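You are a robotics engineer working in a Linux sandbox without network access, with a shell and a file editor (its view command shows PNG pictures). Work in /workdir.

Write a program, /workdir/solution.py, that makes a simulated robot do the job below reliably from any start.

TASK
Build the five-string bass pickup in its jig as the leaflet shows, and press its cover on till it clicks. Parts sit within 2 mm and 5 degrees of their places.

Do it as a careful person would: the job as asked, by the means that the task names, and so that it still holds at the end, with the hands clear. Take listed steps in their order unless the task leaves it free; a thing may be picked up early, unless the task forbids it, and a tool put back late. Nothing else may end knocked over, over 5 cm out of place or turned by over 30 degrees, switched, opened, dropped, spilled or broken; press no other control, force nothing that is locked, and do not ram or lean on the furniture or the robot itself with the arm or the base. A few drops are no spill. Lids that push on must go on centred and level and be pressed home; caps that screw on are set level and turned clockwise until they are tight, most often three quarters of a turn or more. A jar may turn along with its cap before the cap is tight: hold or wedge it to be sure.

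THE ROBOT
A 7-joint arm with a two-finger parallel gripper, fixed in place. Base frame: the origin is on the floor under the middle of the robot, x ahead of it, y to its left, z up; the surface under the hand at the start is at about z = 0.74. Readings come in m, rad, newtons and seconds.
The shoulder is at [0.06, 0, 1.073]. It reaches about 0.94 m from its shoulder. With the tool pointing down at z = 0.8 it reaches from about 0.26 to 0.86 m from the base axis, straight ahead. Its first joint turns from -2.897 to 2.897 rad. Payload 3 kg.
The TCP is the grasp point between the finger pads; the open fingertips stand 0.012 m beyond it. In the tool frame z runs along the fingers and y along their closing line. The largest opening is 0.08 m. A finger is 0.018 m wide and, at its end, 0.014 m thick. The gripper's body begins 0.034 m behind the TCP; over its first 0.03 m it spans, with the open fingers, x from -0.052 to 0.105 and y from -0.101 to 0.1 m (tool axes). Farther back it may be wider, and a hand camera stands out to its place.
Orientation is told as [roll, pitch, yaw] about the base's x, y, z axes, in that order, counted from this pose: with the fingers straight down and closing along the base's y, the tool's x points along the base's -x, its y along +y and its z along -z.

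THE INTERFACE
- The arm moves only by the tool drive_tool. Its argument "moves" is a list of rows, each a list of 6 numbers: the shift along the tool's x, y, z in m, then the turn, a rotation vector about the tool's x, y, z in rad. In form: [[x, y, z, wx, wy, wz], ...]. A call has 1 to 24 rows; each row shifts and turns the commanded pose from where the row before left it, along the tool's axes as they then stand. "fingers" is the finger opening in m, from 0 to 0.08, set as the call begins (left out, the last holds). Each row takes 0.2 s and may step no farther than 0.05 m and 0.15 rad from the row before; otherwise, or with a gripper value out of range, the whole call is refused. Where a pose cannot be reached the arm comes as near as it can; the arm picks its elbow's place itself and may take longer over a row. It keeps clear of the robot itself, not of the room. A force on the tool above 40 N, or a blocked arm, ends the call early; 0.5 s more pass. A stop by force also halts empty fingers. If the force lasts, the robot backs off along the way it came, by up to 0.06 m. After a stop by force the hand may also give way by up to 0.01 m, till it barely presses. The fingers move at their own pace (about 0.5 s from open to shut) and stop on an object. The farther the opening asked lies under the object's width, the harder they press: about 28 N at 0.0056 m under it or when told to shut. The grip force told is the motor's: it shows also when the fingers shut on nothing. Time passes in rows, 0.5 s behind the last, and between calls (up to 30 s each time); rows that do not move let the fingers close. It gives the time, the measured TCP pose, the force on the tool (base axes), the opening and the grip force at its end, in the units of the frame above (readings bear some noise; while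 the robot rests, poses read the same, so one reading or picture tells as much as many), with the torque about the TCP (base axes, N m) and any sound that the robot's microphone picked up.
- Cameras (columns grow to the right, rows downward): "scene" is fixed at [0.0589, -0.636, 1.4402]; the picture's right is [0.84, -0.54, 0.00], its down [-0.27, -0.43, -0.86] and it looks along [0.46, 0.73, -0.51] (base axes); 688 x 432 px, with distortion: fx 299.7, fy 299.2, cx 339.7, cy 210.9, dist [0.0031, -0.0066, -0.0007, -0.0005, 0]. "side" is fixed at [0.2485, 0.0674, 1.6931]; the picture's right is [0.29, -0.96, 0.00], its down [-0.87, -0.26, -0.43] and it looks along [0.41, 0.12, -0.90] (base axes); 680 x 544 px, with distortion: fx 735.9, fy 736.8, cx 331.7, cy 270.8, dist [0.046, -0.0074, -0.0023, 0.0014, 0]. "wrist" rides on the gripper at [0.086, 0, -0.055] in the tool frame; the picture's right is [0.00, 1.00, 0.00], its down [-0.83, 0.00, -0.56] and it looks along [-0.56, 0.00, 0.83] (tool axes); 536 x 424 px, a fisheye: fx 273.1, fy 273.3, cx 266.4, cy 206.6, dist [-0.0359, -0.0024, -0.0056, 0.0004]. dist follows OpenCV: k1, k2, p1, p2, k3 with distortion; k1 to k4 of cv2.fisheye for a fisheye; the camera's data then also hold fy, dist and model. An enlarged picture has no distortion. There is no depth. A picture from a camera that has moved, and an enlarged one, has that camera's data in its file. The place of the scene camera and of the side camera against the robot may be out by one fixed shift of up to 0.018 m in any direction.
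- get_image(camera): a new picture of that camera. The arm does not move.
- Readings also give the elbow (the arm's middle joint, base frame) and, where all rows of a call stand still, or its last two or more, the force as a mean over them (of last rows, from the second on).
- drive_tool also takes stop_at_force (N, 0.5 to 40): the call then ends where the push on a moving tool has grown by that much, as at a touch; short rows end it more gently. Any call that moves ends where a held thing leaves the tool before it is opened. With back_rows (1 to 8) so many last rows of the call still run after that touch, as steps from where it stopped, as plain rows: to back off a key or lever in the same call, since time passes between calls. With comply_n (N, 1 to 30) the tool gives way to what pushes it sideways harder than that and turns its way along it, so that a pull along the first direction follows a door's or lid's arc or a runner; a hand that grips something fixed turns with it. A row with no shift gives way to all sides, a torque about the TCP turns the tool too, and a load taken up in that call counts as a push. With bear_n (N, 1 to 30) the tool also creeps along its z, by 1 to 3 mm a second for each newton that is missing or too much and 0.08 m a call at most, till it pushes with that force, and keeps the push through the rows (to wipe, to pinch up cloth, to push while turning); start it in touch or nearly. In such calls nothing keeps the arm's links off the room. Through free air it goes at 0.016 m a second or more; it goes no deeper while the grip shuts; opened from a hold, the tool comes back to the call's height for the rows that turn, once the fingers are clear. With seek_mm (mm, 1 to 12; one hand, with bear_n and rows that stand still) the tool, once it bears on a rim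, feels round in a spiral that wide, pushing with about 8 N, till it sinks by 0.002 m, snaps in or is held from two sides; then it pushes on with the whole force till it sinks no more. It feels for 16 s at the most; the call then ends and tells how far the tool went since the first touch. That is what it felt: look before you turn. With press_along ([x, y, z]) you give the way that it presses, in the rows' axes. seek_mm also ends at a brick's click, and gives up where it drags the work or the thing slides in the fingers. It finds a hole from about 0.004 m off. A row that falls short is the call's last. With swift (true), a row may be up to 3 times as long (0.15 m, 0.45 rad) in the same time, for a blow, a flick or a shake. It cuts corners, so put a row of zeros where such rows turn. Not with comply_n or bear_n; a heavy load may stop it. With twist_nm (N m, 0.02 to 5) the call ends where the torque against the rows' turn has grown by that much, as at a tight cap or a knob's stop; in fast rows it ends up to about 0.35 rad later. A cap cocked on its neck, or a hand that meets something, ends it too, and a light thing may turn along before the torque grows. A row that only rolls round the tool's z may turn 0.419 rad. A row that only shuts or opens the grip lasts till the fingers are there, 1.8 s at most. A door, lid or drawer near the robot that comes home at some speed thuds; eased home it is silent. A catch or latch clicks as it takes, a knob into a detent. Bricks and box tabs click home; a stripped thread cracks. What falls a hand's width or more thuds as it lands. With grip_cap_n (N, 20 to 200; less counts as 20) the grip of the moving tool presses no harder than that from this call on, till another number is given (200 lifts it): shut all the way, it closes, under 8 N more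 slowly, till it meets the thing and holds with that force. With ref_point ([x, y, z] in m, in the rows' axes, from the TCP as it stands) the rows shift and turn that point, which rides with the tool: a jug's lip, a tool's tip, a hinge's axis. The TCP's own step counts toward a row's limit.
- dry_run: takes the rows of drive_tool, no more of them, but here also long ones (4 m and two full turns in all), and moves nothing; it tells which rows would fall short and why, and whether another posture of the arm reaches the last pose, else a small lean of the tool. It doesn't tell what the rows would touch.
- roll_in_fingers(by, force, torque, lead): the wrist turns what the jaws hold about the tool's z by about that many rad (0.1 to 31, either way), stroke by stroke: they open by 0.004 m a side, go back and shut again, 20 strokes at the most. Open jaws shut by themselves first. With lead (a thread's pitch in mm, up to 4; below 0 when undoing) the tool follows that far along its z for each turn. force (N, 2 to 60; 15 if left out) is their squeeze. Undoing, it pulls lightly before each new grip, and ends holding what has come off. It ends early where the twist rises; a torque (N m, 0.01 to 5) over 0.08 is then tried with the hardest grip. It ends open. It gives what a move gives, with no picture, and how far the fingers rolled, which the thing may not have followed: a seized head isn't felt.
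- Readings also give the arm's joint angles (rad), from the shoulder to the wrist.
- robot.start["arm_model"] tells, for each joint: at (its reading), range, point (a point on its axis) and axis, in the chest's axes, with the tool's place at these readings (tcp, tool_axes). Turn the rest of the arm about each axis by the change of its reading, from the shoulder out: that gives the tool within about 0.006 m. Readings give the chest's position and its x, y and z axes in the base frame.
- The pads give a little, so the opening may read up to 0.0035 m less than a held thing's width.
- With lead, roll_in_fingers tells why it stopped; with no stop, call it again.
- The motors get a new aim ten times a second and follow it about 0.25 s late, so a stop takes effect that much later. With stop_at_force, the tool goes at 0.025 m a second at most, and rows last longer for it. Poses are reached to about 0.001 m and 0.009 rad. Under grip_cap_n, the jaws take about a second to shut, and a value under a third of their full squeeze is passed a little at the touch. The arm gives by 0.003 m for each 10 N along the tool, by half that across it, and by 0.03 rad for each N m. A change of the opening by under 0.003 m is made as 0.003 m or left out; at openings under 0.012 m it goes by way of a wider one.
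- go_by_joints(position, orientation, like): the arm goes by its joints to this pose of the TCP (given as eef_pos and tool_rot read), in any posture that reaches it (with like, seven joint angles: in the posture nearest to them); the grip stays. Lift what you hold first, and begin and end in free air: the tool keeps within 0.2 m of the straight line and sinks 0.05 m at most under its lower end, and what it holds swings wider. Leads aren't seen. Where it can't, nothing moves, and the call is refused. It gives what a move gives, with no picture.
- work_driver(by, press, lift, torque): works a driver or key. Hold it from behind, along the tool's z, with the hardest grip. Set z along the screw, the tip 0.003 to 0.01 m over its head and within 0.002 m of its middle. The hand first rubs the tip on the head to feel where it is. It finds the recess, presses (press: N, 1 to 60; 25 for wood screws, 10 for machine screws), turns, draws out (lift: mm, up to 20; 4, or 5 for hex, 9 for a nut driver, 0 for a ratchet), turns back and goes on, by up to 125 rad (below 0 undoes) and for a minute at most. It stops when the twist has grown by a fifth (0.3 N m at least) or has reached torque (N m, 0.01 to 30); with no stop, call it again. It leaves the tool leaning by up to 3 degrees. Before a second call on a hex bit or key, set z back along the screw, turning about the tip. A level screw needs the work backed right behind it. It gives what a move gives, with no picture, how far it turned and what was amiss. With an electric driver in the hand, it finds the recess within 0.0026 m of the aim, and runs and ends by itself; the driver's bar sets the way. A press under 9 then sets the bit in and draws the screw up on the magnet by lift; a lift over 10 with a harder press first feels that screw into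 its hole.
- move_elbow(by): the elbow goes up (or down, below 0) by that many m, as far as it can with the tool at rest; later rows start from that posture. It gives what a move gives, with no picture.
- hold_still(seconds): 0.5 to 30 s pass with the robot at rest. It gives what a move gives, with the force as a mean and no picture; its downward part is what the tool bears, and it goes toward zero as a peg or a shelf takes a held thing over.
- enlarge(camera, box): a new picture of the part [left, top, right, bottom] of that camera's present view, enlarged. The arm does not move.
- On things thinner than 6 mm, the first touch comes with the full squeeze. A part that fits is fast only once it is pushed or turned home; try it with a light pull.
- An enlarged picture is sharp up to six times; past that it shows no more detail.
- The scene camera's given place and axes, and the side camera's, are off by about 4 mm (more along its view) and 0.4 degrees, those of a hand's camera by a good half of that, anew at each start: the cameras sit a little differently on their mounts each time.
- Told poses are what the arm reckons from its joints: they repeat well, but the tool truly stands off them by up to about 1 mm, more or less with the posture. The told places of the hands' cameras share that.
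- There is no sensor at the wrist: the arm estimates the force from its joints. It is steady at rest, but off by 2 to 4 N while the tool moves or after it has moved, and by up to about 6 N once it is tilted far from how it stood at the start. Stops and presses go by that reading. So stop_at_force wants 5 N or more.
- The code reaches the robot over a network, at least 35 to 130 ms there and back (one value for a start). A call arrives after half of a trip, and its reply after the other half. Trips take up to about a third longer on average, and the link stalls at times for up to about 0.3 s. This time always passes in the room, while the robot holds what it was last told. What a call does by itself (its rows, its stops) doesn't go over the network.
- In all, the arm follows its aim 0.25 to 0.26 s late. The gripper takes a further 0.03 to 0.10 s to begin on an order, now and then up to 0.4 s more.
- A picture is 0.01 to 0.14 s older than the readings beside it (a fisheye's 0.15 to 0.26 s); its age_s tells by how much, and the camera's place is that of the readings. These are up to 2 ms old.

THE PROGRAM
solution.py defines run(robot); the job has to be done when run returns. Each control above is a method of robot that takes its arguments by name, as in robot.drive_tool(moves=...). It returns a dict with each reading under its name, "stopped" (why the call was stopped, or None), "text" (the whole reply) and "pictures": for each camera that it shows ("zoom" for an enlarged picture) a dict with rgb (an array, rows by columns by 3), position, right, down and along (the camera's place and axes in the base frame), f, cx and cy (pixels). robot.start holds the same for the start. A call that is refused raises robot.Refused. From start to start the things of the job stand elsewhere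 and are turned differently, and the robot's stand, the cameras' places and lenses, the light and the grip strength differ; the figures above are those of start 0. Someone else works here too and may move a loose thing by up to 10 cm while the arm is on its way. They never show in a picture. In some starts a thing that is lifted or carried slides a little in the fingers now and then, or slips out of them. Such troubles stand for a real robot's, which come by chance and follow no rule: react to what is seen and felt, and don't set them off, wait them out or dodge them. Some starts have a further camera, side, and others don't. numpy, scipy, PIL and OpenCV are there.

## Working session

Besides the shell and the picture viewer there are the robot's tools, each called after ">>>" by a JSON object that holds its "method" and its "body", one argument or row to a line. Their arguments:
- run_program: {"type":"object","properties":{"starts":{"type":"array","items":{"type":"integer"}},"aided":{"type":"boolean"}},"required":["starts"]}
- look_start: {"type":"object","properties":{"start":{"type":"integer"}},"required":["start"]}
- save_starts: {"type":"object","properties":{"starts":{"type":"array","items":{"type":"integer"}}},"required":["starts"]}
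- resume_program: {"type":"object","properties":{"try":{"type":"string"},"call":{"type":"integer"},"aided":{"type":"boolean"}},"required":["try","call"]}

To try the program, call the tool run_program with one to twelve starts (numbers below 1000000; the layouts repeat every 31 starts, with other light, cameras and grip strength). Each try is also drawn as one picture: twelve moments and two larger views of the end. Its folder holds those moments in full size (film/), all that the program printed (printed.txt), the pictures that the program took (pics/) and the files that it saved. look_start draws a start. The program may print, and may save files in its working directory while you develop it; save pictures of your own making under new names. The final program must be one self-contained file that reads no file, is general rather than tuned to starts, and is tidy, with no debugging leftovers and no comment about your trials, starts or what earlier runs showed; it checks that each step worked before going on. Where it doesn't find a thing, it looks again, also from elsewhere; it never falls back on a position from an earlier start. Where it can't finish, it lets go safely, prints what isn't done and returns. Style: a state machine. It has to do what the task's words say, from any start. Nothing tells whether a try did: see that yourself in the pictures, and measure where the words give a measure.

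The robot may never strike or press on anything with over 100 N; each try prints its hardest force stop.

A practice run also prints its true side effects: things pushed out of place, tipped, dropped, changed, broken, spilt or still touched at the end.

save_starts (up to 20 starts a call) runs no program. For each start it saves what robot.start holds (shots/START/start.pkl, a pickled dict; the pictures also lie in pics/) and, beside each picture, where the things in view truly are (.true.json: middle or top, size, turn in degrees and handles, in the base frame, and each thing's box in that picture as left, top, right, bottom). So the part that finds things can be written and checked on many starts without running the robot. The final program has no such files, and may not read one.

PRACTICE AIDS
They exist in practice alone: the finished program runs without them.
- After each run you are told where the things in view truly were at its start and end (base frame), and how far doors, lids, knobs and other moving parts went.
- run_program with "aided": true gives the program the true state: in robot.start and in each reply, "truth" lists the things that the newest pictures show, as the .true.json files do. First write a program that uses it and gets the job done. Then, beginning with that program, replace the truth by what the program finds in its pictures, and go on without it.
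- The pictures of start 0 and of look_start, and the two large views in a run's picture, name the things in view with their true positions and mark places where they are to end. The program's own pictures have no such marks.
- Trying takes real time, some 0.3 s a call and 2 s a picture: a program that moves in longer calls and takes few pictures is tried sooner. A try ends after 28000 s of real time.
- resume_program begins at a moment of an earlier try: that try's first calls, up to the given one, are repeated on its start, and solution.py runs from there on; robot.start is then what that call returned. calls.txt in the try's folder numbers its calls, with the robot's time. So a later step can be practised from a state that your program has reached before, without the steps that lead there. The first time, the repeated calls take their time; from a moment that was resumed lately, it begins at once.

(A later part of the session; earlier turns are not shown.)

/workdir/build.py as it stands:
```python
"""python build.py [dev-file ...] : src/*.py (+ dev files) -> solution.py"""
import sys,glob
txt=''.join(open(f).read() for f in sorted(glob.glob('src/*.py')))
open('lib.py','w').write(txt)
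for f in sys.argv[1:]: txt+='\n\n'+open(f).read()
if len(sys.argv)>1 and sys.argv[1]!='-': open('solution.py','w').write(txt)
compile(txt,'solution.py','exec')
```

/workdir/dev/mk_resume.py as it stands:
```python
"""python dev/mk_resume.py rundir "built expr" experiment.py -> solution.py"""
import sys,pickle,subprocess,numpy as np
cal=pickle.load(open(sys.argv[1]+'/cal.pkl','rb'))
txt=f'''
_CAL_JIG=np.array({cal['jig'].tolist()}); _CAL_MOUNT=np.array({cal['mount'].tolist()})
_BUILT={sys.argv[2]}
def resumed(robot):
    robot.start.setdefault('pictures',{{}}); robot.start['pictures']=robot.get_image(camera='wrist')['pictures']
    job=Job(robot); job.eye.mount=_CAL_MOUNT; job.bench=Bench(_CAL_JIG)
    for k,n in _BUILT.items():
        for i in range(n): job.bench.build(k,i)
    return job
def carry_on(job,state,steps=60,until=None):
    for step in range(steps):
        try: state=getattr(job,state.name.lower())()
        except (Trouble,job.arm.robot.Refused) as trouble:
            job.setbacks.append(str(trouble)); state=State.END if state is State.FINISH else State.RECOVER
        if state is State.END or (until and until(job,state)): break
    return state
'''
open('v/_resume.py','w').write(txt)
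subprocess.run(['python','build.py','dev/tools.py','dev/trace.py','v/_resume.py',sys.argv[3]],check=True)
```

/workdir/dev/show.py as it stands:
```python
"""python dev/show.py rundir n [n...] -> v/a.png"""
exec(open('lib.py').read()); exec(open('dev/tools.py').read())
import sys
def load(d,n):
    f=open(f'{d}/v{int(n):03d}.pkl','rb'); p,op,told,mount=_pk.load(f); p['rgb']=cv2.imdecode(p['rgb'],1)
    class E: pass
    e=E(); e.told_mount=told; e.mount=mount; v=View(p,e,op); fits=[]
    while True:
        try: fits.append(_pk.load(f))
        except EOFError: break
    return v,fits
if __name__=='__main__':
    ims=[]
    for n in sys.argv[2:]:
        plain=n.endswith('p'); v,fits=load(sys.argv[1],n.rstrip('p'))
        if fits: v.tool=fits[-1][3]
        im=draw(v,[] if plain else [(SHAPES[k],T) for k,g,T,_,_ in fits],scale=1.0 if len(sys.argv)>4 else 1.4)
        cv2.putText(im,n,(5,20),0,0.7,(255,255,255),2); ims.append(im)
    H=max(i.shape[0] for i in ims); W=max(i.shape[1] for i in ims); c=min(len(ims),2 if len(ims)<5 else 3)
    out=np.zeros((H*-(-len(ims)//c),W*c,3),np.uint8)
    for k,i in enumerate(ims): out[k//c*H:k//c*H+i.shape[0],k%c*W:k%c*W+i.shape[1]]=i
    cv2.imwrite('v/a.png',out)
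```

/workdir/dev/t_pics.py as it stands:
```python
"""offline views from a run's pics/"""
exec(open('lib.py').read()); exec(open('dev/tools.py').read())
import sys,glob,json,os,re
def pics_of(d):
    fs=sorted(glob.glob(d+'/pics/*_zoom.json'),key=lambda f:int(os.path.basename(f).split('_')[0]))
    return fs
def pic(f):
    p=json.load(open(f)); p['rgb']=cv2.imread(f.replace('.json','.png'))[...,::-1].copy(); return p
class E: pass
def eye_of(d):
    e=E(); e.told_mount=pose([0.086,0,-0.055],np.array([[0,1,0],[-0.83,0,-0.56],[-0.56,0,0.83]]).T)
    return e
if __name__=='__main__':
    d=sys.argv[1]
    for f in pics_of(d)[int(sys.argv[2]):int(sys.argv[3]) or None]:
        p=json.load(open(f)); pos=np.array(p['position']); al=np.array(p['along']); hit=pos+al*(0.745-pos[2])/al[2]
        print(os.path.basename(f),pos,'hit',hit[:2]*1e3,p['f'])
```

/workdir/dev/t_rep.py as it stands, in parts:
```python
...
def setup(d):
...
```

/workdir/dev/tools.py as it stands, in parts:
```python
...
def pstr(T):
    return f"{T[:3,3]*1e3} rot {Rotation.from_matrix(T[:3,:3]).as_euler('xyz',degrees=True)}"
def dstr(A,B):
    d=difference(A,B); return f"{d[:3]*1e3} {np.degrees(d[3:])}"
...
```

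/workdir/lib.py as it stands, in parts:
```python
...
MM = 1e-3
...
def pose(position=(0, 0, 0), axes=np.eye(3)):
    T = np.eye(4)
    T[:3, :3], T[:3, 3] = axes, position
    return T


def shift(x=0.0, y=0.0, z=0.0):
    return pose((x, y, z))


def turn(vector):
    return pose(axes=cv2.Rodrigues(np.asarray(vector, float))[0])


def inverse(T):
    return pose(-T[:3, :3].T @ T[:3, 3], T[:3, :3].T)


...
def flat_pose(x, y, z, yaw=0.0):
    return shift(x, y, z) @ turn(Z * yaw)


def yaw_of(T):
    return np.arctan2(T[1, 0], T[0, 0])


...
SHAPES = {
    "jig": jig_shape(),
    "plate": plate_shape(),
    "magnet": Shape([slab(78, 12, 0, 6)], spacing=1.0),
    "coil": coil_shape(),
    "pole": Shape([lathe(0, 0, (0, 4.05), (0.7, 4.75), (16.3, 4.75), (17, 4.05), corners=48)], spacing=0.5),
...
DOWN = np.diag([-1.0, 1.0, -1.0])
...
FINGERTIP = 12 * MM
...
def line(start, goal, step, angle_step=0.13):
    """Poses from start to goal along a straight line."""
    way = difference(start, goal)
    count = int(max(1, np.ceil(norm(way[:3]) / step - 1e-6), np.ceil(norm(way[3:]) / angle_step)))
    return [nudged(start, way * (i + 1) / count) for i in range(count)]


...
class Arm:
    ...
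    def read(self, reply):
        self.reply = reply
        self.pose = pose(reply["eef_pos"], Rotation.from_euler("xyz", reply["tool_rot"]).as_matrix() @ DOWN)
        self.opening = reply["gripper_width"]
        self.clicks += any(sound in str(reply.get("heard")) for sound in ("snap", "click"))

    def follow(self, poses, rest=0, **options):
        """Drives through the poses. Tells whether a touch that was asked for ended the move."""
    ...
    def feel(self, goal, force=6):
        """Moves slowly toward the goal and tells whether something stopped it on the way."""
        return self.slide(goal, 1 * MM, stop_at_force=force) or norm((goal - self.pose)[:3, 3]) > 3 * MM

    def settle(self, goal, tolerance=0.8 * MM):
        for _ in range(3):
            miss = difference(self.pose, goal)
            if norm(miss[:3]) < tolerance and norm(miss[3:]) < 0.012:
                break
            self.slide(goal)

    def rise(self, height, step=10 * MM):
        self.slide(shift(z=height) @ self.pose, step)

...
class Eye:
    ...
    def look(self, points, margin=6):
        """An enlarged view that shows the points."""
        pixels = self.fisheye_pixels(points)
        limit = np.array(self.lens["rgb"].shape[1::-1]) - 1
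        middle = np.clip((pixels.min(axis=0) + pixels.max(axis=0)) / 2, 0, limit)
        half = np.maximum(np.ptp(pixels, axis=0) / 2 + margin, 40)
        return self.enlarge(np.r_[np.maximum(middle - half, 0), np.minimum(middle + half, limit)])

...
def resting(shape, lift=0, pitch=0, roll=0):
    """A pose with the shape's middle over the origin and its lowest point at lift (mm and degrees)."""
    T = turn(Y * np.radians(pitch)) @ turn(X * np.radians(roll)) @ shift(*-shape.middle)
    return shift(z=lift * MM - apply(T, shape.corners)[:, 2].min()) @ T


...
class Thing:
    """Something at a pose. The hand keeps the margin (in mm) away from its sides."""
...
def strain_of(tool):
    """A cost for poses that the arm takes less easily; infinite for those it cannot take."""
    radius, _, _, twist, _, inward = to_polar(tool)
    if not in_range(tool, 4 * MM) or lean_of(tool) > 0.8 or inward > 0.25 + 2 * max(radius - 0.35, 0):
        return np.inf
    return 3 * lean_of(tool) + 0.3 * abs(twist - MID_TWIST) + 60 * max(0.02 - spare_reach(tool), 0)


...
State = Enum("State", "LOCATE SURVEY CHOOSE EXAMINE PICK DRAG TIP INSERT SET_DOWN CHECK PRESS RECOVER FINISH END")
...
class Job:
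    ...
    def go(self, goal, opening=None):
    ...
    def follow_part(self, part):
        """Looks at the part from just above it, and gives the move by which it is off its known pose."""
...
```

View /workdir/runs/034_start273/film.png

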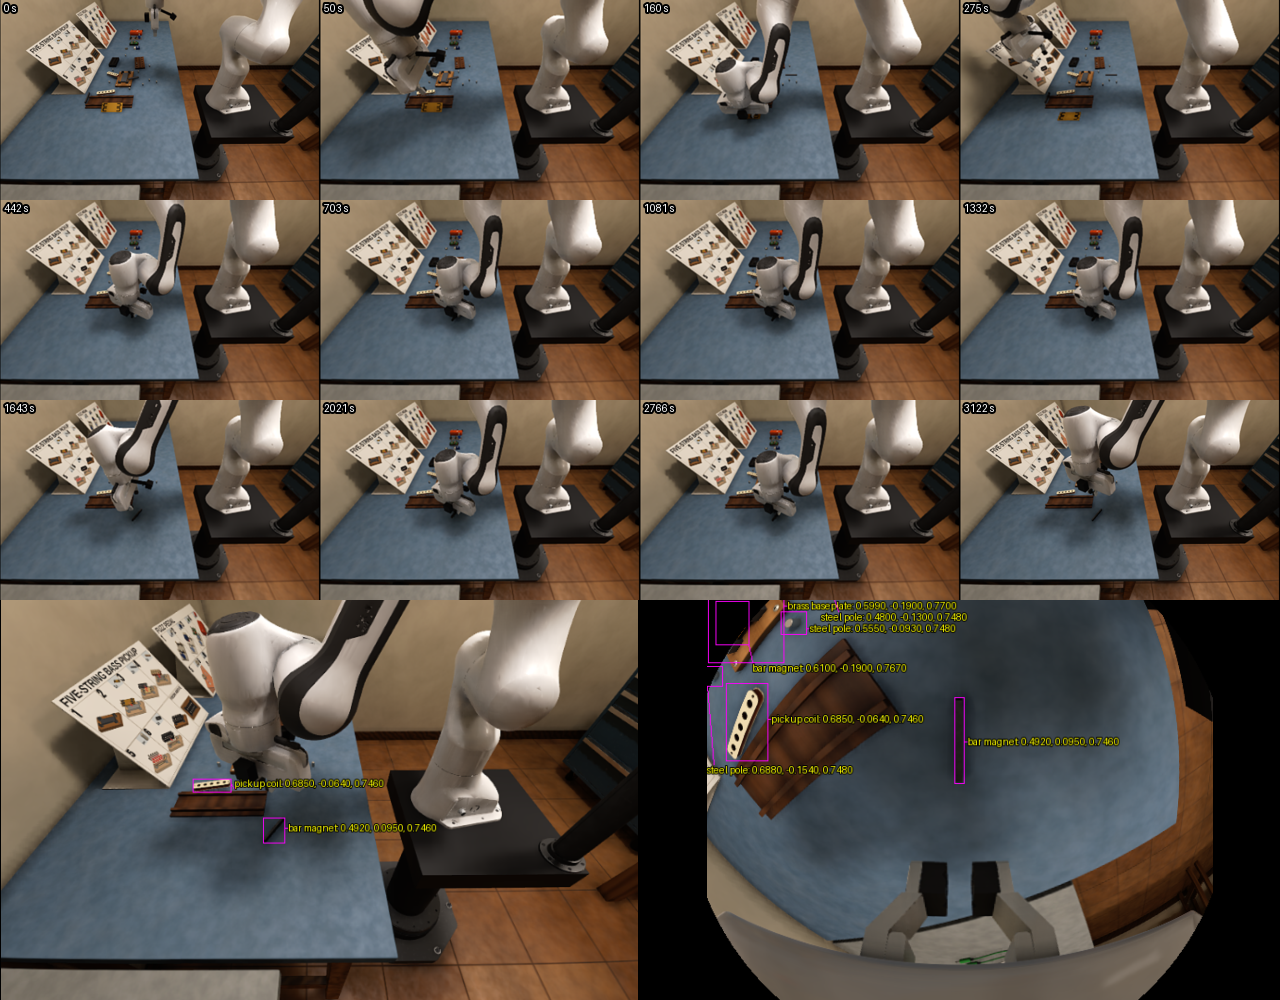

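```bash
cd /workdir && python dev/t_pics.py runs/034_start273 22 150 | grep -v " 549.7" | head -90; for d in 020_start118 021_start149 023_start180; do echo $d; grep -E "^== (tip|set_down|drag)|TIP|DRAG" runs/$d/log.txt | head -20; done
```

```text
060_zoom.json [ 0.49 -0.14  0.94] hit [ 544.93 -188.54] 1058.1
066_zoom.json [ 0.55 -0.25  0.94] hit [ 541.79 -184.8 ] 1142.9
071_zoom.json [ 0.45 -0.24  0.82] hit [ 538.7  -193.13] 806.8
091_zoom.json [0.56 0.07 0.94] hit [627.55  51.97] 794.2
096_zoom.json [ 0.66 -0.    0.94] hit [620.66  55.6 ] 788.9
101_zoom.json [ 0.62 -0.03  0.85] hit [624.18  33.35] 462.9
146_zoom.json [0.56 0.1  0.94] hit [625.25  90.21] 829.2
151_zoom.json [0.62 0.   0.83] hit [625.05  64.13] 478.4
195_zoom.json [0.56 0.11 0.94] hit [626.71  99.33] 834.4
199_zoom.json [0.54 0.1  0.83] hit [601.78  99.28] 608.8
208_zoom.json [ 0.6  -0.27  0.85] hit [ 597.83 -206.31] 472.9
210_zoom.json [ 0.6  -0.27  0.84] hit [ 597.93 -210.66] 486.2
218_zoom.json [ 0.55 -0.15  0.94] hit [ 600.43 -190.94] 494.5
223_zoom.json [ 0.61 -0.25  0.94] hit [ 596.2  -186.67] 569.9
227_zoom.json [ 0.39 -0.18  0.93] hit [ 431.26 -234.07] 1150.3
231_zoom.json [ 0.35 -0.24  0.83] hit [ 401.36 -236.27] 828.6
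240_zoom.json [ 0.61 -0.28  0.85] hit [ 608.57 -207.01] 522.9
242_zoom.json [ 0.61 -0.27  0.84] hit [ 608.74 -211.7 ] 527.7
252_zoom.json [ 0.55 -0.15  0.94] hit [ 600.72 -191.06] 496.9
256_zoom.json [ 0.61 -0.25  0.94] hit [ 596.88 -186.98] 573.0
261_zoom.json [0.72 0.   0.93] hit [777.63 -24.24] 1101.7
265_zoom.json [ 0.78 -0.09  0.83] hit [778.69 -27.  ] 661.5
281_zoom.json [0.43 0.1  0.93] hit [491.84  95.51] 1076.2
285_zoom.json [0.45 0.12 0.87] hit [470.18 108.63] 683.1
328_zoom.json [0.43 0.1  0.93] hit [491.36  97.04] 1085.0
332_zoom.json [0.45 0.02 0.83] hit [477.14  72.22] 799.5
348_zoom.json [0.43 0.1  0.93] hit [492.06  94.95] 1076.2
352_zoom.json [0.45 0.02 0.83] hit [479.3   70.31] 793.6
367_zoom.json [0.43 0.1  0.93] hit [492.73  95.46] 1083.8
371_zoom.json [0.45 0.02 0.83] hit [479.45  71.35] 788.9
386_zoom.json [0.43 0.1  0.93] hit [491.37  95.21] 1092.7
390_zoom.json [0.45 0.02 0.83] hit [478.61  71.29] 794.7
407_zoom.json [0.43 0.1  0.93] hit [491.92  95.81] 1085.0
411_zoom.json [0.45 0.02 0.83] hit [478.18  70.06] 791.8
426_zoom.json [0.43 0.1  0.93] hit [492.24  94.71] 1083.8
430_zoom.json [0.45 0.02 0.83] hit [479.22  70.97] 793.6
445_zoom.json [0.43 0.1  0.93] hit [491.35  95.78] 1085.0
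449_zoom.json [0.45 0.02 0.83] hit [478.22  70.64] 794.7
465_zoom.json [0.43 0.1  0.93] hit [492.53  96.04] 1076.2
469_zoom.json [0.45 0.02 0.83] hit [478.58  71.56] 793.6
484_zoom.json [0.43 0.1  0.93] hit [492.19  96.02] 1085.0
489_zoom.json [0.45 0.02 0.83] hit [478.82  70.57] 793.6
503_zoom.json [0.43 0.1  0.93] hit [491.22  96.14] 1085.0
507_zoom.json [0.45 0.02 0.83] hit [477.97  70.12] 793.6
524_zoom.json [0.43 0.1  0.93] hit [492.2  95.6] 1083.8
528_zoom.json [0.45 0.02 0.83] hit [478.3   70.78] 793.6
543_zoom.json [0.43 0.1  0.93] hit [492.83  96.29] 1085.0
547_zoom.json [0.45 0.02 0.83] hit [478.11  71.75] 793.6
561_zoom.json [0.43 0.1  0.93] hit [490.77  96.07] 1083.8
566_zoom.json [0.45 0.02 0.83] hit [478.03  71.57] 788.9
580_zoom.json [0.43 0.1  0.93] hit [491.62  96.73] 1083.8
584_zoom.json [0.45 0.02 0.83] hit [478.94  71.16] 788.3
599_zoom.json [0.43 0.11 0.93] hit [490.88  97.24] 1085.0
603_zoom.json [0.45 0.02 0.83] hit [478.31  72.67] 794.7
618_zoom.json [0.43 0.1  0.93] hit [492.16  95.91] 1085.0
622_zoom.json [0.45 0.02 0.83] hit [479.35  71.87] 794.7
637_zoom.json [0.42 0.1  0.93] hit [490.4   96.16] 1093.8
641_zoom.json [0.45 0.02 0.83] hit [478.05  70.69] 792.4
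657_zoom.json [0.43 0.1  0.93] hit [491.91  95.55] 1085.0
661_zoom.json [0.45 0.02 0.83] hit [478.77  72.26] 794.7
675_zoom.json [0.43 0.1  0.93] hit [491.78  95.56] 1076.2
679_zoom.json [0.45 0.02 0.83] hit [477.94  70.16] 797.7
695_zoom.json [0.43 0.1  0.93] hit [491.53  95.33] 1085.0
699_zoom.json [0.45 0.02 0.83] hit [477.76  70.86] 788.9
714_zoom.json [0.43 0.1  0.93] hit [491.78  96.07] 1076.2
718_zoom.json [0.45 0.02 0.83] hit [477.58  71.75] 793.6
735_zoom.json [0.43 0.1  0.93] hit [491.49  95.29] 1076.2
739_zoom.json [0.45 0.02 0.83] hit [477.72  71.98] 794.2
754_zoom.json [0.43 0.1  0.93] hit [492.31  95.05] 1083.8
758_zoom.json [0.45 0.02 0.83] hit [478.42  71.98] 794.2
774_zoom.json [0.43 0.1  0.93] hit [491.08  96.17] 1085.0
778_zoom.json [0.45 0.02 0.83] hit [478.62  71.41] 793.6
792_zoom.json [0.43 0.1  0.93] hit [492.48  96.6 ] 1093.8
796_zoom.json [0.45 0.02 0.83] hit [479.26  72.25] 793.6
811_zoom.json [0.43 0.1  0.93] hit [491.31  95.54] 1085.0
815_zoom.json [0.45 0.02 0.83] hit [478.64  70.77] 798.9
830_zoom.json [0.43 0.1  0.93] hit [492.26  96.16] 1085.0
834_zoom.json [0.45 0.02 0.83] hit [478.91  70.34] 793.0
849_zoom.json [0.43 0.1  0.93] hit [491.48  95.94] 1076.2
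853_zoom.json [0.45 0.02 0.83] hit [478.04  71.34] 795.9
868_zoom.json [0.43 0.1  0.93] hit [491.08  94.9 ] 1083.8
872_zoom.json [0.45 0.02 0.83] hit [477.59  70.88] 797.7
888_zoom.json [0.43 0.1  0.93] hit [491.3   96.77] 1076.2
020_start118
== set_down call62 t102 magnet
    DRAG None plate [623.53  53.03 756.51] 1.1s
== drag call76 t128 plate
    DRAG None plate [623.84  53.55 756.22] 1.1s
== drag call123 t208 plate
    DRAG None plate [624.26  59.39 755.5 ] 1.0s
== drag call170 t288 plate
    DRAG None plate [624.51  63.28 751.3 ] 0.9s
== drag call217 t368 plate
    DRAG None plate [625.11  71.36 750.85] 1.0s
== drag call264 t448 plate
    DRAG None plate [625.43  74.76 747.41] 0.8s
== drag call307 t521 plate
== set_down call422 t717 magnet
    TIP None magnet [493.83  95.41 745.71] 0.0s
== tip call436 t742 magnet
== set_down call958 t1600 cover
== set_down call984 t1646 cover
== set_down call1009 t1690 cover
== set_down call1034 t1734 cover
021_start149
== set_down call63 t105 magnet
    DRAG None plate [624.07  52.91 755.79] 1.6s
== drag call77 t130 plate
    DRAG None plate [625.07  85.94 747.64] 0.9s
== drag call120 t209 plate
== set_down call238 t412 magnet
== set_down call289 t502 magnet
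== set_down call340 t589 magnet
== set_down call390 t675 magnet
== set_down call440 t765 magnet
== set_down call491 t855 magnet
== set_down call541 t941 magnet
== set_down call592 t1029 magnet
== set_down call642 t1114 magnet
== set_down call693 t1199 magnet
== set_down call743 t1284 magnet
== set_down call794 t1373 magnet
== set_down call845 t1458 magnet
== set_down call895 t1544 magnet
== set_down call946 t1634 magnet
023_start180
== set_down call62 t100 magnet
== set_down call66 t109 magnet
    DRAG None plate [623.65  52.48 756.5 ] 1.5s
== drag call80 t132 plate
== set_down call233 t398 magnet
    TIP None magnet [493.07  95.42 746.03] 0.0s
== tip call243 t415 magnet
```

```bash
cd /workdir && sed -n 244,285p runs/034_start273/calls.txt | tr '\n' ';'; echo; grep -A14 "== tip" runs/023_start180/log.txt runs/020_start118/log.txt | cut -c1-170; grep -c "== tip" runs/0*/log.txt | grep -v ":0"; ls v/*.py dev
```

```text
244 458.1 s drive_tool;245 458.3 s enlarge;246 459.9 s drive_tool;247 461.3 s drive_tool;248 462.9 s drive_tool;249 463.0 s enlarge;250 464.2 s drive_tool;251 469.2 s drive_tool;252 472.6 s drive_tool;253 474.1 s drive_tool;254 475.5 s drive_tool;255 477.3 s drive_tool;256 478.8 s drive_tool;257 478.9 s enlarge;258 481.0 s drive_tool;259 481.1 s enlarge;260 483.1 s drive_tool;261 483.3 s enlarge;262 485.3 s drive_tool;263 485.4 s enlarge;264 487.5 s drive_tool;265 487.6 s enlarge;266 489.6 s drive_tool;267 489.7 s enlarge;268 491.8 s drive_tool;269 491.9 s enlarge;270 494.0 s drive_tool;271 494.1 s enlarge;272 496.1 s drive_tool;273 496.2 s enlarge;274 498.3 s drive_tool;275 498.4 s enlarge;276 500.4 s drive_tool;277 500.6 s enlarge;278 502.6 s drive_tool;279 502.8 s enlarge;280 504.8 s drive_tool;281 504.9 s enlarge;282 506.9 s drive_tool;283 507.1 s enlarge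;284 509.1 s drive_tool;285 509.2 s enlarge;
runs/023_start180/log.txt:== tip call243 t415 magnet
runs/023_start180/log.txt-      fit magnet v[75] [ 0.07 -0.93  0.3 ] [-0.01  0.04 -0.  ] 0.79
runs/023_start180/log.txt-      feel 6 True left [ 0.17  0.56 -6.13] F [ 0.3 -3.7  2.2]
runs/023_start180/log.txt-== survey call252 t432 magnet
runs/023_start180/log.txt-    tray [644.23   3.15 747.53] 0.82 True 
runs/023_start180/log.txt-    holder [ 523.35 -382.78  746.33] 0.91 True 
runs/023_start180/log.txt-    leaflet [ 881.72 -267.9   870.92] 1.00 False toppled
runs/023_start180/log.txt-    cover [ 710.42 -387.48  750.53] 0.82 True 
runs/023_start180/log.txt-    coil [685.18 -64.57 746.03] 0.78 True 
runs/023_start180/log.txt-    coil [ 682.73 -229.01  753.15] 0.79 False 
runs/023_start180/log.txt-    magnet [495.04  95.12 743.03] 0.84 True 
runs/023_start180/log.txt-    pole [ 642.71 -490.18  748.53] 0.65 True 
runs/023_start180/log.txt-    pole [ 687.66 -155.12  748.53] 0.63 True 
runs/023_start180/log.txt-    pole [ 442.43 -172.5   748.53] 0.62 True 
runs/023_start180/log.txt-    pole [ 479.63 -130.54  748.53] 0.62 True 
--
runs/020_start118/log.txt:== tip call436 t742 magnet
runs/020_start118/log.txt-      fit magnet v[149] [ 0.11 -0.53  0.55] [-0.01 -0.07 -0.  ] 0.70
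runs/020_start118/log.txt-      feel 6 False left [-0.06 -0.04 -0.82] F [ 1.  -1.1  1.8]
runs/020_start118/log.txt-== survey call443 t759 magnet
runs/020_start118/log.txt-    tray [644.53   3.66 747.55] 0.78 True 
runs/020_start118/log.txt-    holder [ 523.62 -382.18  746.4 ] 0.93 True 
runs/020_start118/log.txt-    leaflet [ 881.68 -266.54  870.89] 1.00 False toppled
runs/020_start118/log.txt-    cover [ 710.35 -386.58  750.24] 0.71 True 
runs/020_start118/log.txt-    coil [685.33 -63.9  745.77] 0.68 True 
runs/020_start118/log.txt-    coil [ 682.64 -228.52  753.04] 0.73 False 
runs/020_start118/log.txt-    magnet [485.98  99.67 742.74] 0.83 True 
runs/020_start118/log.txt-    pole [ 397.29 -152.79  748.45] 0.66 True 
runs/020_start118/log.txt-    pole [554.97 -93.58 748.39] 0.65 True 
runs/020_start118/log.txt-    pole [ 688.   -154.46  748.38] 0.64 True 
runs/020_start118/log.txt-    pole [ 442.94 -172.02  748.36] 0.63 True 
runs/020_start102/log.txt:3
runs/020_start114/log.txt:4
runs/020_start118/log.txt:1
runs/020_start120/log.txt:8
runs/023_start133/log.txt:2
runs/023_start174/log.txt:1
runs/023_start176/log.txt:7
runs/023_start180/log.txt:1
runs/025_start176/log.txt:1
runs/030_start224/log.txt:1
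runs/030_start226/log.txt:2
runs/031_start231/log.txt:1
runs/032_start238/log.txt:1
v/_resume.py

dev:
ba.py
ba2.py
ds.py
e1.py
e2.py
e3.py
e4.py
e5.py
e6.py
meas.py
meas2.py
meas3.py
mini.py
mk_resume.py
show.py
t_all.py
t_c.py
t_cal.py
t_chk.py
t_chk2.py
t_chk3.py
t_chk4.py
t_col.py
t_col2.py
t_det.py
t_ex.py
t_hand.py
t_hand2.py
t_jig.py
t_leaf.py
t_lie.py
t_miss.py
t_near.py
t_ortho.py
t_p2.py
t_pics.py
t_plan.py
t_rep.py
t_route.py
t_show.py
t_stats.py
t_surv.py
t_x.py
tools.py
trace.py
x_tip.py
x_tip2.py
```

```bash
cd /workdir && python - <<'E'
import cv2,numpy as np
ims=[cv2.imread(f'runs/034_start273/pics/{n}_zoom.png') for n in (281,285,328,332)]
ims=[(255*(i/255)**0.6).astype(np.uint8) for i in ims]
cv2.imwrite('v/a.png',np.vstack([np.hstack(ims[:2]),np.hstack(ims[2:])]))
E
```

```text
(no output)
```

View /workdir/v/a.png

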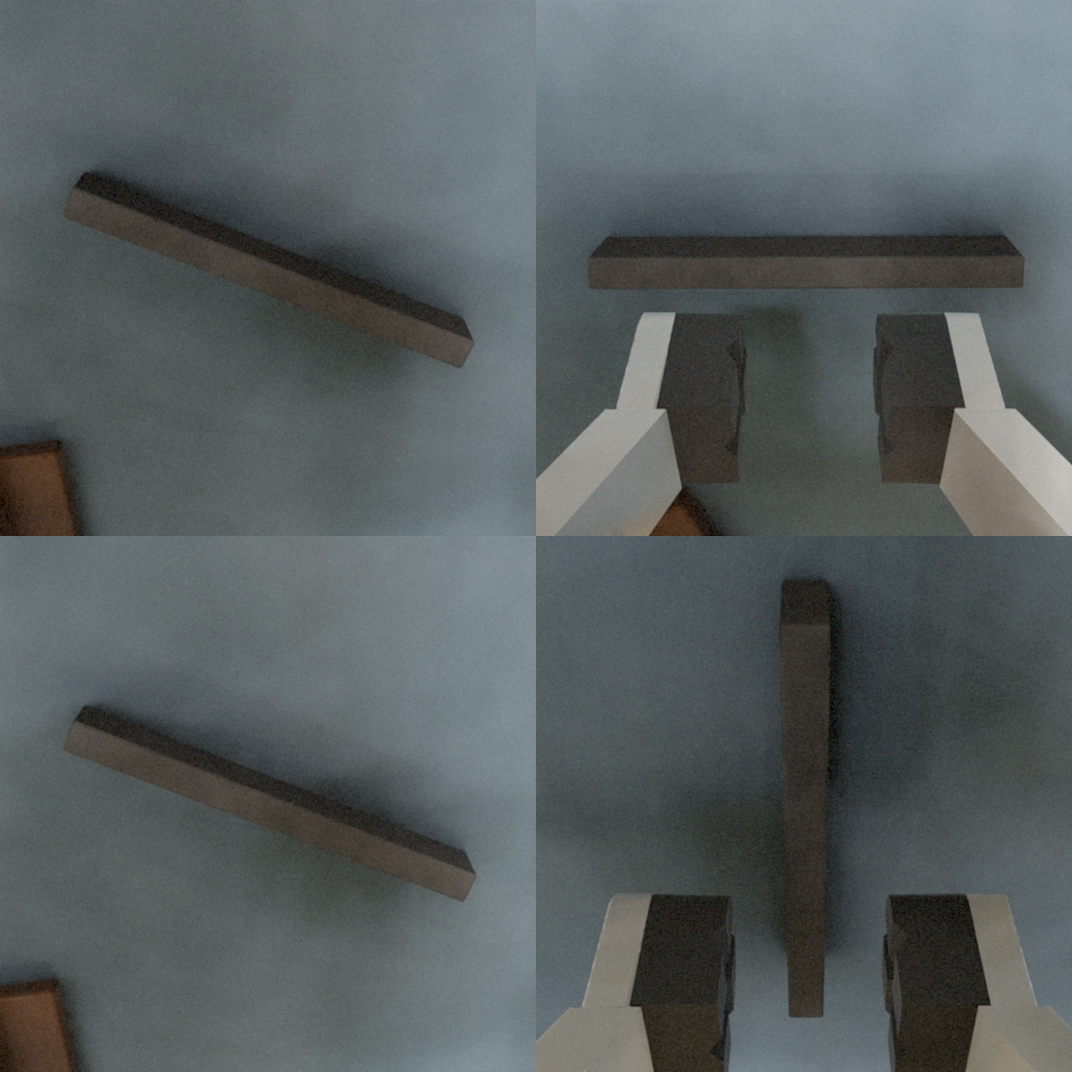

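```bash
cd /workdir && cat dev/x_tip2.py; for d in 023_start133 023_start174 023_start176 025_start176 030_start224 030_start226 031_start231 032_start238; do echo $d; grep -A3 "== tip" runs/$d/log.txt | grep -E "tip|feel|TROUBLE|EXTRA" | cut -c1-150; done
```

```text
def run(robot):
    job=resumed(robot); arm=job.arm
    carry_on(job,State.SURVEY,10,lambda j,s:s is State.TIP)
    job.tip()
023_start133
== tip call176 t295 coil
      feel 6 True left [-0.1  -0.   -4.66] F [-1.5  0.3 -0.3]
== tip call221 t380 coil
      feel 6 True left [ 0.54 -0.44 -4.52] F [-0.2  0.5  1.4]
023_start174
== tip call234 t404 coil
      feel 6 True left [-0.44 -0.15 -5.1 ] F [ 0.1 -1.5  0.9]
023_start176
== tip call292 t475 coil
      feel 6 True left [-0.18 -0.23 -5.58] F [-0.5  1.6  1.4]
== tip call337 t546 coil
      feel 6 True left [-0.61 -0.18 -5.26] F [-1.9 -0.2  3.4]
== tip call380 t617 coil
      feel 6 True left [-0.55  0.75 -5.11] F [-0.8  1.2  1.7]
== tip call424 t688 coil
      feel 6 True left [ 0.21  0.08 -5.5 ] F [-0.8  0.1  1.5]
== tip call470 t762 coil
      feel 6 True left [-0.82  0.51 -5.41] F [0.  1.8 0.3]
== tip call514 t832 coil
      feel 6 True left [ 0.19 -0.08 -5.53] F [-1.2  0.2  1.7]
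== tip call557 t899 coil
      feel 6 True left [-0.1  -0.48 -5.16] F [-0.4  1.6  0.8]
025_start176
== tip call37 t529 coil
      feel 6 True left [-0.28 -0.36 -5.01] F [0.  0.8 0.4]
030_start224
== tip call243 t408 coil
      feel 6 True left [-0.59  0.31 -5.69] F [0.4 0.2 0.1]
030_start226
== tip call178 t321 coil
      feel 6 True left [-0.24 -0.19 -5.33] F [-0.5  0.6  1.5]
== tip call222 t405 coil
      feel 6 True left [-0.   -0.25 -5.47] F [1.6 0.4 0.3]
031_start231
== tip call301 t546 coil
      feel 6 True left [-0.37  0.52 -5.61] F [ 0.4 -2.1  1.9]
032_start238
== tip call308 t543 coil
      feel 6 True left [-0.51  0.25 -5.86] F [ 0.3  1.1 -0.5]
```

```bash
cd /workdir && python - <<'E'
exec(open('dev/t_rep.py').read().split("if __name__=='__main__':\n    d=sys.argv[1]; e,jig")[0])
d='runs/034_start273'; e,jig,groups=setup(d)
_pk.dump(dict(jig=jig,mount=inverse(e.told_mount)@e.mount),open(d+'/cal.pkl','wb')); print(pstr(jig),dstr(e.told_mount,e.mount))
E
cat > dev/x_tip3.py <<'E'
def run(robot):
    job=resumed(robot); arm=job.arm; job.eye.mount=job.eye.told_mount@_CAL_MOUNT; b=job.bench
    b.tone=np.zeros(3)
    b.loose=[Thing('magnet',flat_pose(0.492,0.095,b.table,np.radians(60))@resting(SHAPES['magnet'],roll=90),on_table=True)]
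    b.stands=[Thing('tray',flat_pose(0.645,0.002,b.table,np.radians(0)))]
    carry_on(job,State.CHOOSE,10,lambda j,s:s is State.TIP)
    part=job.plan.part; tools,opening=job.plan.way
    print('part',pstr(part.T),'tool',pstr(tools[0]))
    job.go(shift(z=18*MM)@tools[0],opening)
    move=job.follow_part(part); print('move',dstr(part.T,move@part.T))
    arm.settle(shift(z=18*MM)@move@tools[0])
    print(arm.feel(shift(z=-5*MM)@move@tools[0]),(arm.pose-move@tools[0])[:3,3]*1e3)
    job.eye.look(part.corners,14)
    move=shift(z=-1.5*MM)@arm.pose@inverse(tools[0]); p0=arm.pose.copy()
    for k in range(0,13,3):
        arm.follow([move@t for t in tools[max(k-2,0):k+1]],rest=2)
        print(k,((move@tools[k])-p0)[:3,3]*1e3,(arm.pose-p0)[:3,3]*1e3,arm.reply['wrist_force']); job.eye.look(part.corners,14)
    arm.rise(20*MM); job.eye.look(part.corners,14)
E
python dev/mk_resume.py runs/034_start273 "dict(plate=1,magnet=1)" dev/x_tip3.py
```

```text
[ 597.42 -189.63  739.86] rot [  0.     0.   -89.89] [-0.32  1.3  -1.46] [ 0.11 -0.12  0.  ]
```

>>> {"method": "resume_program", "body": {
  "try": "034_start273",
  "call": 245
}}

```text
start 273: the program crashed; ended at 481 s after 21 calls; force stops 1, the hardest at 40 N; side effects: none; picture: runs/035_start273/film.png
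truly, at the start (base frame, m): brass baseplate middle [0.624, 0.053, 0.757], turned 0.0 degrees; bar magnet middle [0.778, -0.024, 0.746], turned 94.0 degrees; pickup coil middle [0.685, -0.064, 0.746], turned -169.0 degrees; bar magnet middle [0.544, -0.188, 0.755], turned -139.0 degrees; pickup coil middle [0.683, -0.228, 0.754], turned -32.0 degrees; steel pole middle [0.52, -0.263, 0.748], turned -70.0 degrees; steel pole middle [0.644, -0.489, 0.748], turned 144.0 degrees; steel pole middle [0.398, -0.153, 0.748], turned 5.0 degrees; steel pole middle [0.539, -0.349, 0.756], turned 22.0 degrees; steel pole middle [0.448, -0.335, 0.748], turned 136.0 degrees; steel pole middle [0.443, -0.172, 0.748], turned 102.0 degrees; steel pole middle [0.48, -0.13, 0.748], turned 114.0 degrees; steel pole middle [0.697, -0.285, 0.748], turned 114.0 degrees; steel pole middle [0.688, -0.154, 0.748], turned -90.0 degrees; steel pole middle [0.555, -0.093, 0.748], turned 19.0 degrees; pickup cover middle [0.711, -0.386, 0.75], turned 88.0 degrees
truly, at the end (base frame, m): brass baseplate middle [0.599, -0.19, 0.77], turned 90.0 degrees; bar magnet middle [0.487, 0.099, 0.743], turned 60.0 degrees; pickup coil middle [0.685, -0.064, 0.746], turned -169.0 degrees; bar magnet middle [0.61, -0.19, 0.767], turned -90.0 degrees; pickup coil middle [0.683, -0.228, 0.754], turned -32.0 degrees; steel pole middle [0.52, -0.263, 0.748], turned -70.0 degrees; steel pole middle [0.644, -0.489, 0.748], turned 144.0 degrees; steel pole middle [0.398, -0.153, 0.748], turned 5.0 degrees; steel pole middle [0.539, -0.349, 0.756], turned 22.0 degrees; steel pole middle [0.448, -0.335, 0.748], turned 136.0 degrees; steel pole middle [0.443, -0.172, 0.748], turned 102.0 degrees; steel pole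 middle [0.48, -0.13, 0.748], turned 114.0 degrees; steel pole middle [0.697, -0.285, 0.748], turned 114.0 degrees; steel pole middle [0.688, -0.154, 0.748], turned -90.0 degrees; steel pole middle [0.555, -0.093, 0.748], turned 19.0 degrees; pickup cover middle [0.711, -0.386, 0.75], turned 88.0 degrees
part [489.5   96.75 745.86] rot [90.  -0.  60.1] tool [498.93  91.32 762.82] rot [180.  -24.  150.1]
move [ 0.15 -0.67  0.42] [-0.01  0.01 -0.  ]
True [ 0.63 -0.24  0.94]
0 [-0.  -0.  -1.5] [-0.9 -0.1 -0.2] [0.6, -0.3, 2.6]
3 [ 1.19 -0.69 -1.76] [ 1.9 -0.1 -1.4] [1.4, -0.6, 2.8]
6 [ 2.32 -1.34 -2.54] [ 3.3 -1.4 -1.3] [1.2, 2.0, 7.2]
9 [ 3.36 -1.94 -3.79] [ 4.4 -2.1 -1.7] [3.2, 1.3, 11.9]
Traceback (most recent call last):
  File "solution.py", line 2049, in run
    arm.follow([move@t for t in tools[max(k-2,0):k+1]],rest=2)
    ~~~~~~~~~~^^^^^^^^^^^^^^^^^^^^^^^^^^^^^^^^^^^^^^^^^^^^^^^^
  File "solution.py", line 390, in follow
    raise Trouble(reason)
<run_path>.Trouble: stopped in row 4: the force on the tool passed its limit at 40 N (the readings are from after the stop); the commanded pose is now the measured one
```

```bash
cd /workdir && ls runs/035_start273/*.pkl; python dev/show.py runs/035_start273 1p 2p 3p 4p 5p 6p; cat runs/035_start273/log.txt | tail -12
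```

```text
runs/035_start273/v000.pkl
runs/035_start273/v001.pkl
runs/035_start273/v002.pkl
runs/035_start273/v003.pkl
runs/035_start273/v004.pkl
runs/035_start273/v005.pkl
runs/035_start273/v006.pkl
      EXTRA {'3.94 times; it has an f, cx and cy of its own': ''} [0.9, -1.8, 1.5] [494.6  95.2 857.5]
== choose call1 t458 
    EXAMINE None magnet [492.    95.   745.86] 0.0s
== examine call1 t458 magnet
      seen magnet v0 [0.1  0.25 0.  ] 0.68 True tilt 90.0
== choose call5 t462 magnet
    TIP None magnet [492.1   95.25 745.86] 0.0s
      fit magnet v[1] [ 0.15 -0.67  0.42] [-0.01  0.01 -0.  ] 0.78
      feel 6 True left [-0.63  0.24 -5.94] F [ 0.5 -0.4  0.1]
      EXTRA {'stopped in row 4': 'the force on the tool passed its limit at 40 N (the readings are from after the stop); the commanded pose is now the measured one'} [1.5, -0.4, 1.3] [501.5  89.2 754.8]
```

View /workdir/v/a.png

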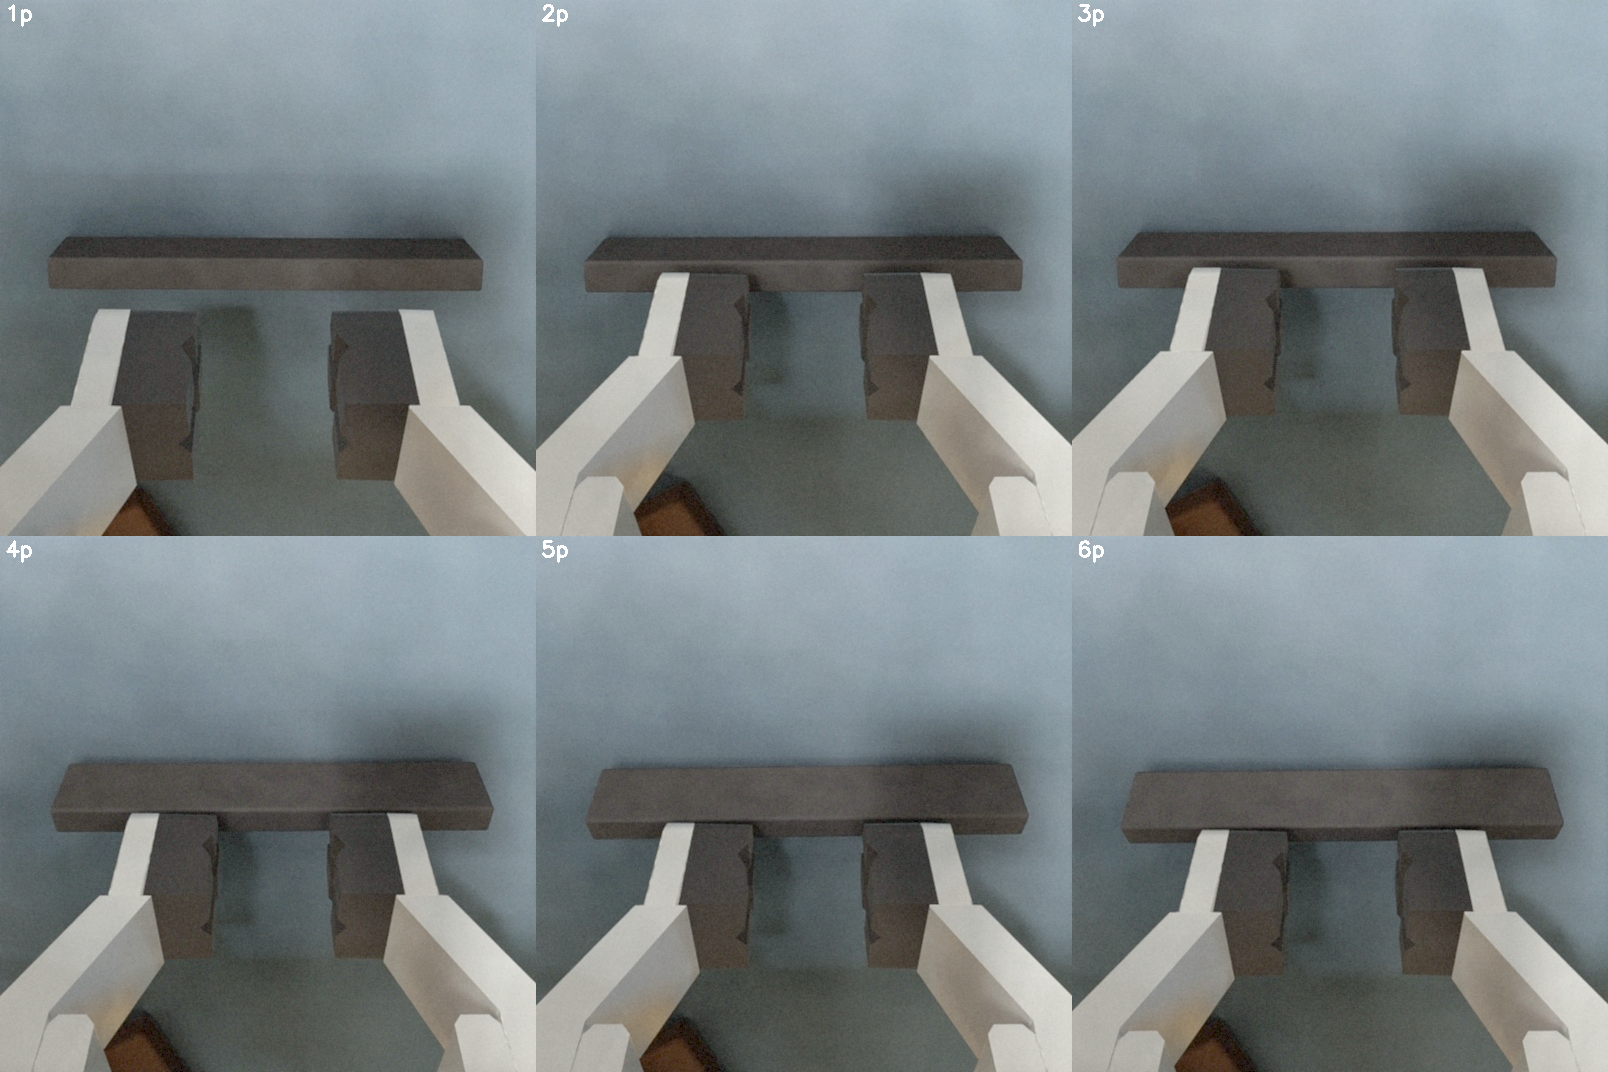

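```bash
cd /workdir && cat dev/x_tip.py; grep -A16 "^def tipping_path" runs/023_start176/solution.py; grep -A14 "    def tip(self)" runs/023_start176/solution.py; grep -E "^== (tip|survey)|    coil" runs/023_start176/log.txt | head -50; cat runs/024_start176/printed.txt | tail -20;  cat runs/025_start176/printed.txt | tail
```

```text
def run(robot):
    job=resumed(robot); arm=job.arm
    carry_on(job,State.SURVEY,10,lambda j,s:s is State.TIP)
    part=job.plan.part; tools,opening=job.plan.way
    print('part',pstr(part.T),'dir',(tools[-1]-tools[0])[:3,3]*1e3,'tool',pstr(tools[0]))
    job.go(shift(z=18*MM)@tools[0],opening)
    move=job.follow_part(part)
    arm.settle(shift(z=18*MM)@move@tools[0])
    arm.feel(shift(z=-5*MM)@move@tools[0])
    print('touch',(arm.pose-tools[0])[:3,3]*1e3)
    move=shift(z=-1.5*MM)@arm.pose@inverse(tools[0])
    T=part.T
    for k in range(0,13,2):
        arm.follow([move@t for t in tools[max(k-1,0):k+1]],rest=2)
        v=job.eye.look(part.corners,20)
        steps=[(x*MM,0,z*MM,r,0,0) for x in (0,) for z in (0,3,-3) for r in (0,0.15,-0.15)]
        T,q=best_fit('coil',T,[v],spread_of('coil',3*MM,0.2),4*MM,(),steps,0.8)
        print(k*4,(arm.pose-tools[0])[:3,3]*1e3,arm.reply['wrist_force'],'coil',(apply(T,part.shape.middle)-part.middle)*1e3,np.degrees(difference(part.T,T)[3:]),round(q,2),v.n)
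    arm.rise(20*MM)
def tipping_path(thing, ground):
    """For a part on its side: (tool poses, opening) with which the sloping fingertips bear on an upper
    edge and roll the part over the edge below it. None if there is no room."""
    _, height, thickness = thing.shape.high - thing.shape.low
    opening, found = 20 * MM, []
    for side, facing, slope in itertools.product((0, np.pi), (0, np.pi), np.radians((24, 16))):
        pivot = flat_pose(*thing.middle[:2], ground.table, yaw_of(thing.T) + side) @ shift(y=thickness / 2)
        fingers = turn(-X * slope) @ turn(Z * (np.pi / 2 + facing)) @ pose(axes=DOWN) @ shift(z=-FINGERTIP)
        tools = [pivot @ shift(0, height * np.sin(angle), height * np.cos(angle)) @ fingers
                 for angle in np.radians(range(0, 49, 4))]
        landing = apply(pivot, grid((-0.052, 0), (0.052, height + 4 * MM), 2 * MM) @ np.eye(2, 3))
        if ground.under(landing).max() < ground.table + MM and all(ground.hand_room(T, opening) > MM for T in tools):
            found.append((max(map(strain_of, tools)) - 10 * slope, tools))
    cost, tools = min(found, key=lambda way: way[0], default=(np.inf, None))
    return (tools, opening) if cost < np.inf else None


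    def tip(self):
        arm, part = self.arm, self.plan.part
        tools, opening = self.plan.way
        self.go(shift(z=18 * MM) @ tools[0], opening)
        move = self.follow_part(part)
        arm.settle(shift(z=18 * MM) @ move @ tools[0])
        if not arm.feel(shift(z=-5 * MM) @ move @ tools[0]):
            raise Trouble(f"the {part.kind} was not felt")
        move = shift(z=-1.5 * MM) @ arm.pose @ inverse(tools[0])
        arm.follow([move @ tool for tool in tools], rest=1)
        arm.rise(20 * MM)
        return State.SURVEY

    def check(self):
        """Looks at the uppermost layer of the pickup from two sides."""
== survey call15 t20 
    coil [666.44  65.13 746.72] 0.84 True 
    coil [784.46  32.93 751.72] 0.78 True toppled
== survey call63 t101 plate
    coil [666.45  65.16 746.72] 0.86 True 
    coil [785.21  33.43 751.72] 0.78 True toppled
== survey call174 t284 magnet
    coil [666.4   65.15 746.72] 0.88 True 
    coil [785.03  33.42 751.72] 0.79 True toppled
== tip call292 t475 coil
== survey call301 t491 coil
    coil [503.54  99.15 751.72] 0.78 True toppled
== tip call337 t546 coil
== survey call344 t560 coil
    coil [498.89 102.33 751.72] 0.78 True toppled
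== tip call380 t617 coil
== survey call388 t632 coil
    coil [493.41 105.81 751.72] 0.77 True toppled
== tip call424 t688 coil
== survey call434 t705 coil
    coil [485.6  110.09 751.72] 0.79 True toppled
== tip call470 t762 coil
== survey call478 t777 coil
    coil [482.04 112.57 751.72] 0.78 True toppled
== tip call514 t832 coil
== survey call521 t846 coil
    coil [477.88 115.35 751.72] 0.78 True toppled
== tip call557 t899 coil
== survey call564 t913 coil
    coil [477.73 115.15 746.72] 0.82 True 
part [503.61  99.25 751.72] rot [90.    0.   59.93] dir [14.15 -8.19 -7.28] tool [518.22  90.79 773.69] rot [180.   -24.   149.93]
touch [ 0.28 -0.39 -0.49]
0 [-0.02 -0.09 -0.49] [0.2, 0.3, 2.4] coil [-0.54 -0.16 -0.2 ] [-0.37 -0.13 -0.32] 0.75 17
8 [ 4.28 -2.49 -0.99] [1.0, -0.3, 8.7] coil [ 1.88 -1.6   0.46] [11.62 -0.13 -0.39] 0.65 18
16 [ 4.18 -2.99 -5.79] [0.2, -1.0, 1.4] coil [ 0.28 -1.07 -4.66] [48.96  0.51  0.69] 0.47 19
24 [ 7.68 -5.09 -3.19] [-0.9, 0.3, 0.6] coil [-0.74 -0.4  -6.27] [63.13 -0.42 -0.31] 0.62 20
32 [10.58 -6.69 -5.99] [-0.9, 1.2, 0.8] coil [-3.03  0.82 -5.15] [89.67 -0.28 -0.05] 0.83 21
40 [12.48 -6.99 -6.69] [-0.9, 0.2, 2.0] coil [-2.8   0.72 -5.28] [90.01 -0.22 -0.01] 0.88 22
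48 [14.28 -8.09 -9.69] [-0.7, -0.6, 2.3] coil [-2.87  0.56 -5.16] [90.21 -0.18 -0.02] 0.86 23
tip(coil) 
```

```bash
cd /workdir && cp -r src v/src_034 && cat > dev/x_tip4.py <<'E'
VAR=dict(force=8,stroke=0.9,step=1.0,side=0,facing=0,slope=24)
exec(open('v/var.txt').read()) if False else None
#VAR#
def run(robot):
    job=resumed(robot); arm=job.arm; job.eye.mount=job.eye.told_mount@_CAL_MOUNT if VAR.get('delta',1) else _CAL_MOUNT; b=job.bench
    b.tone=np.zeros(3); kind=VAR.get('kind','magnet'); x,y,yaw=VAR.get('at',(0.492,0.095,60))
    b.loose=[Thing(kind,flat_pose(x,y,b.table,np.radians(yaw))@resting(SHAPES[kind],roll=90),on_table=True)]
    b.stands=[Thing('tray',flat_pose(0.645,0.002,b.table,np.radians(0)))]
    carry_on(job,State.CHOOSE,10,lambda j,s:s is State.TIP)
    part=job.plan.part; _,h,w=part.shape.high-part.shape.low
    pivot=flat_pose(*part.middle[:2],b.table,yaw_of(part.T)+VAR['side']*np.pi)@shift(y=w/2)
    fingers=turn(-X*np.radians(VAR['slope']))@turn(Z*(np.pi/2+VAR['facing']*np.pi))@pose(axes=DOWN)@shift(z=-FINGERTIP)
    tool=pivot@shift(z=h)@fingers; stroke=pivot[:3,1]*h*VAR['stroke']
    print('strain',strain_of(tool))
    job.go(shift(z=18*MM)@tool,0.02)
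    tool=job.follow_part(part)@tool
    arm.settle(shift(z=18*MM)@tool)
    print(arm.feel(shift(z=-5*MM)@tool),(arm.pose-tool)[:3,3]*1e3); p0=arm.pose.copy()
    try: arm.follow([p0]*3+line(p0,shift(*stroke)@p0,VAR['step']*MM),rest=1,bear_n=VAR['force'],press_along=(-arm.pose[2,:3]).tolist())
    except Trouble as e: print(str(e)[:60])
    print('stroke',stroke*1e3,'went',(arm.pose-p0)[:3,3]*1e3,arm.reply['wrist_force'])
    job.eye.look(part.corners,14); arm.rise(20*MM)
E
sed -i '2d' dev/x_tip4.py
cat > dev/var.sh <<'E'
sed "s/#VAR#/VAR.update($2)/" dev/x_tip4.py > v/_x.py; python dev/mk_resume.py $1 "${3:-dict(plate=1,magnet=1)}" v/_x.py
E
bash dev/var.sh runs/034_start273 "force=8"
```

```text
(no output)
```

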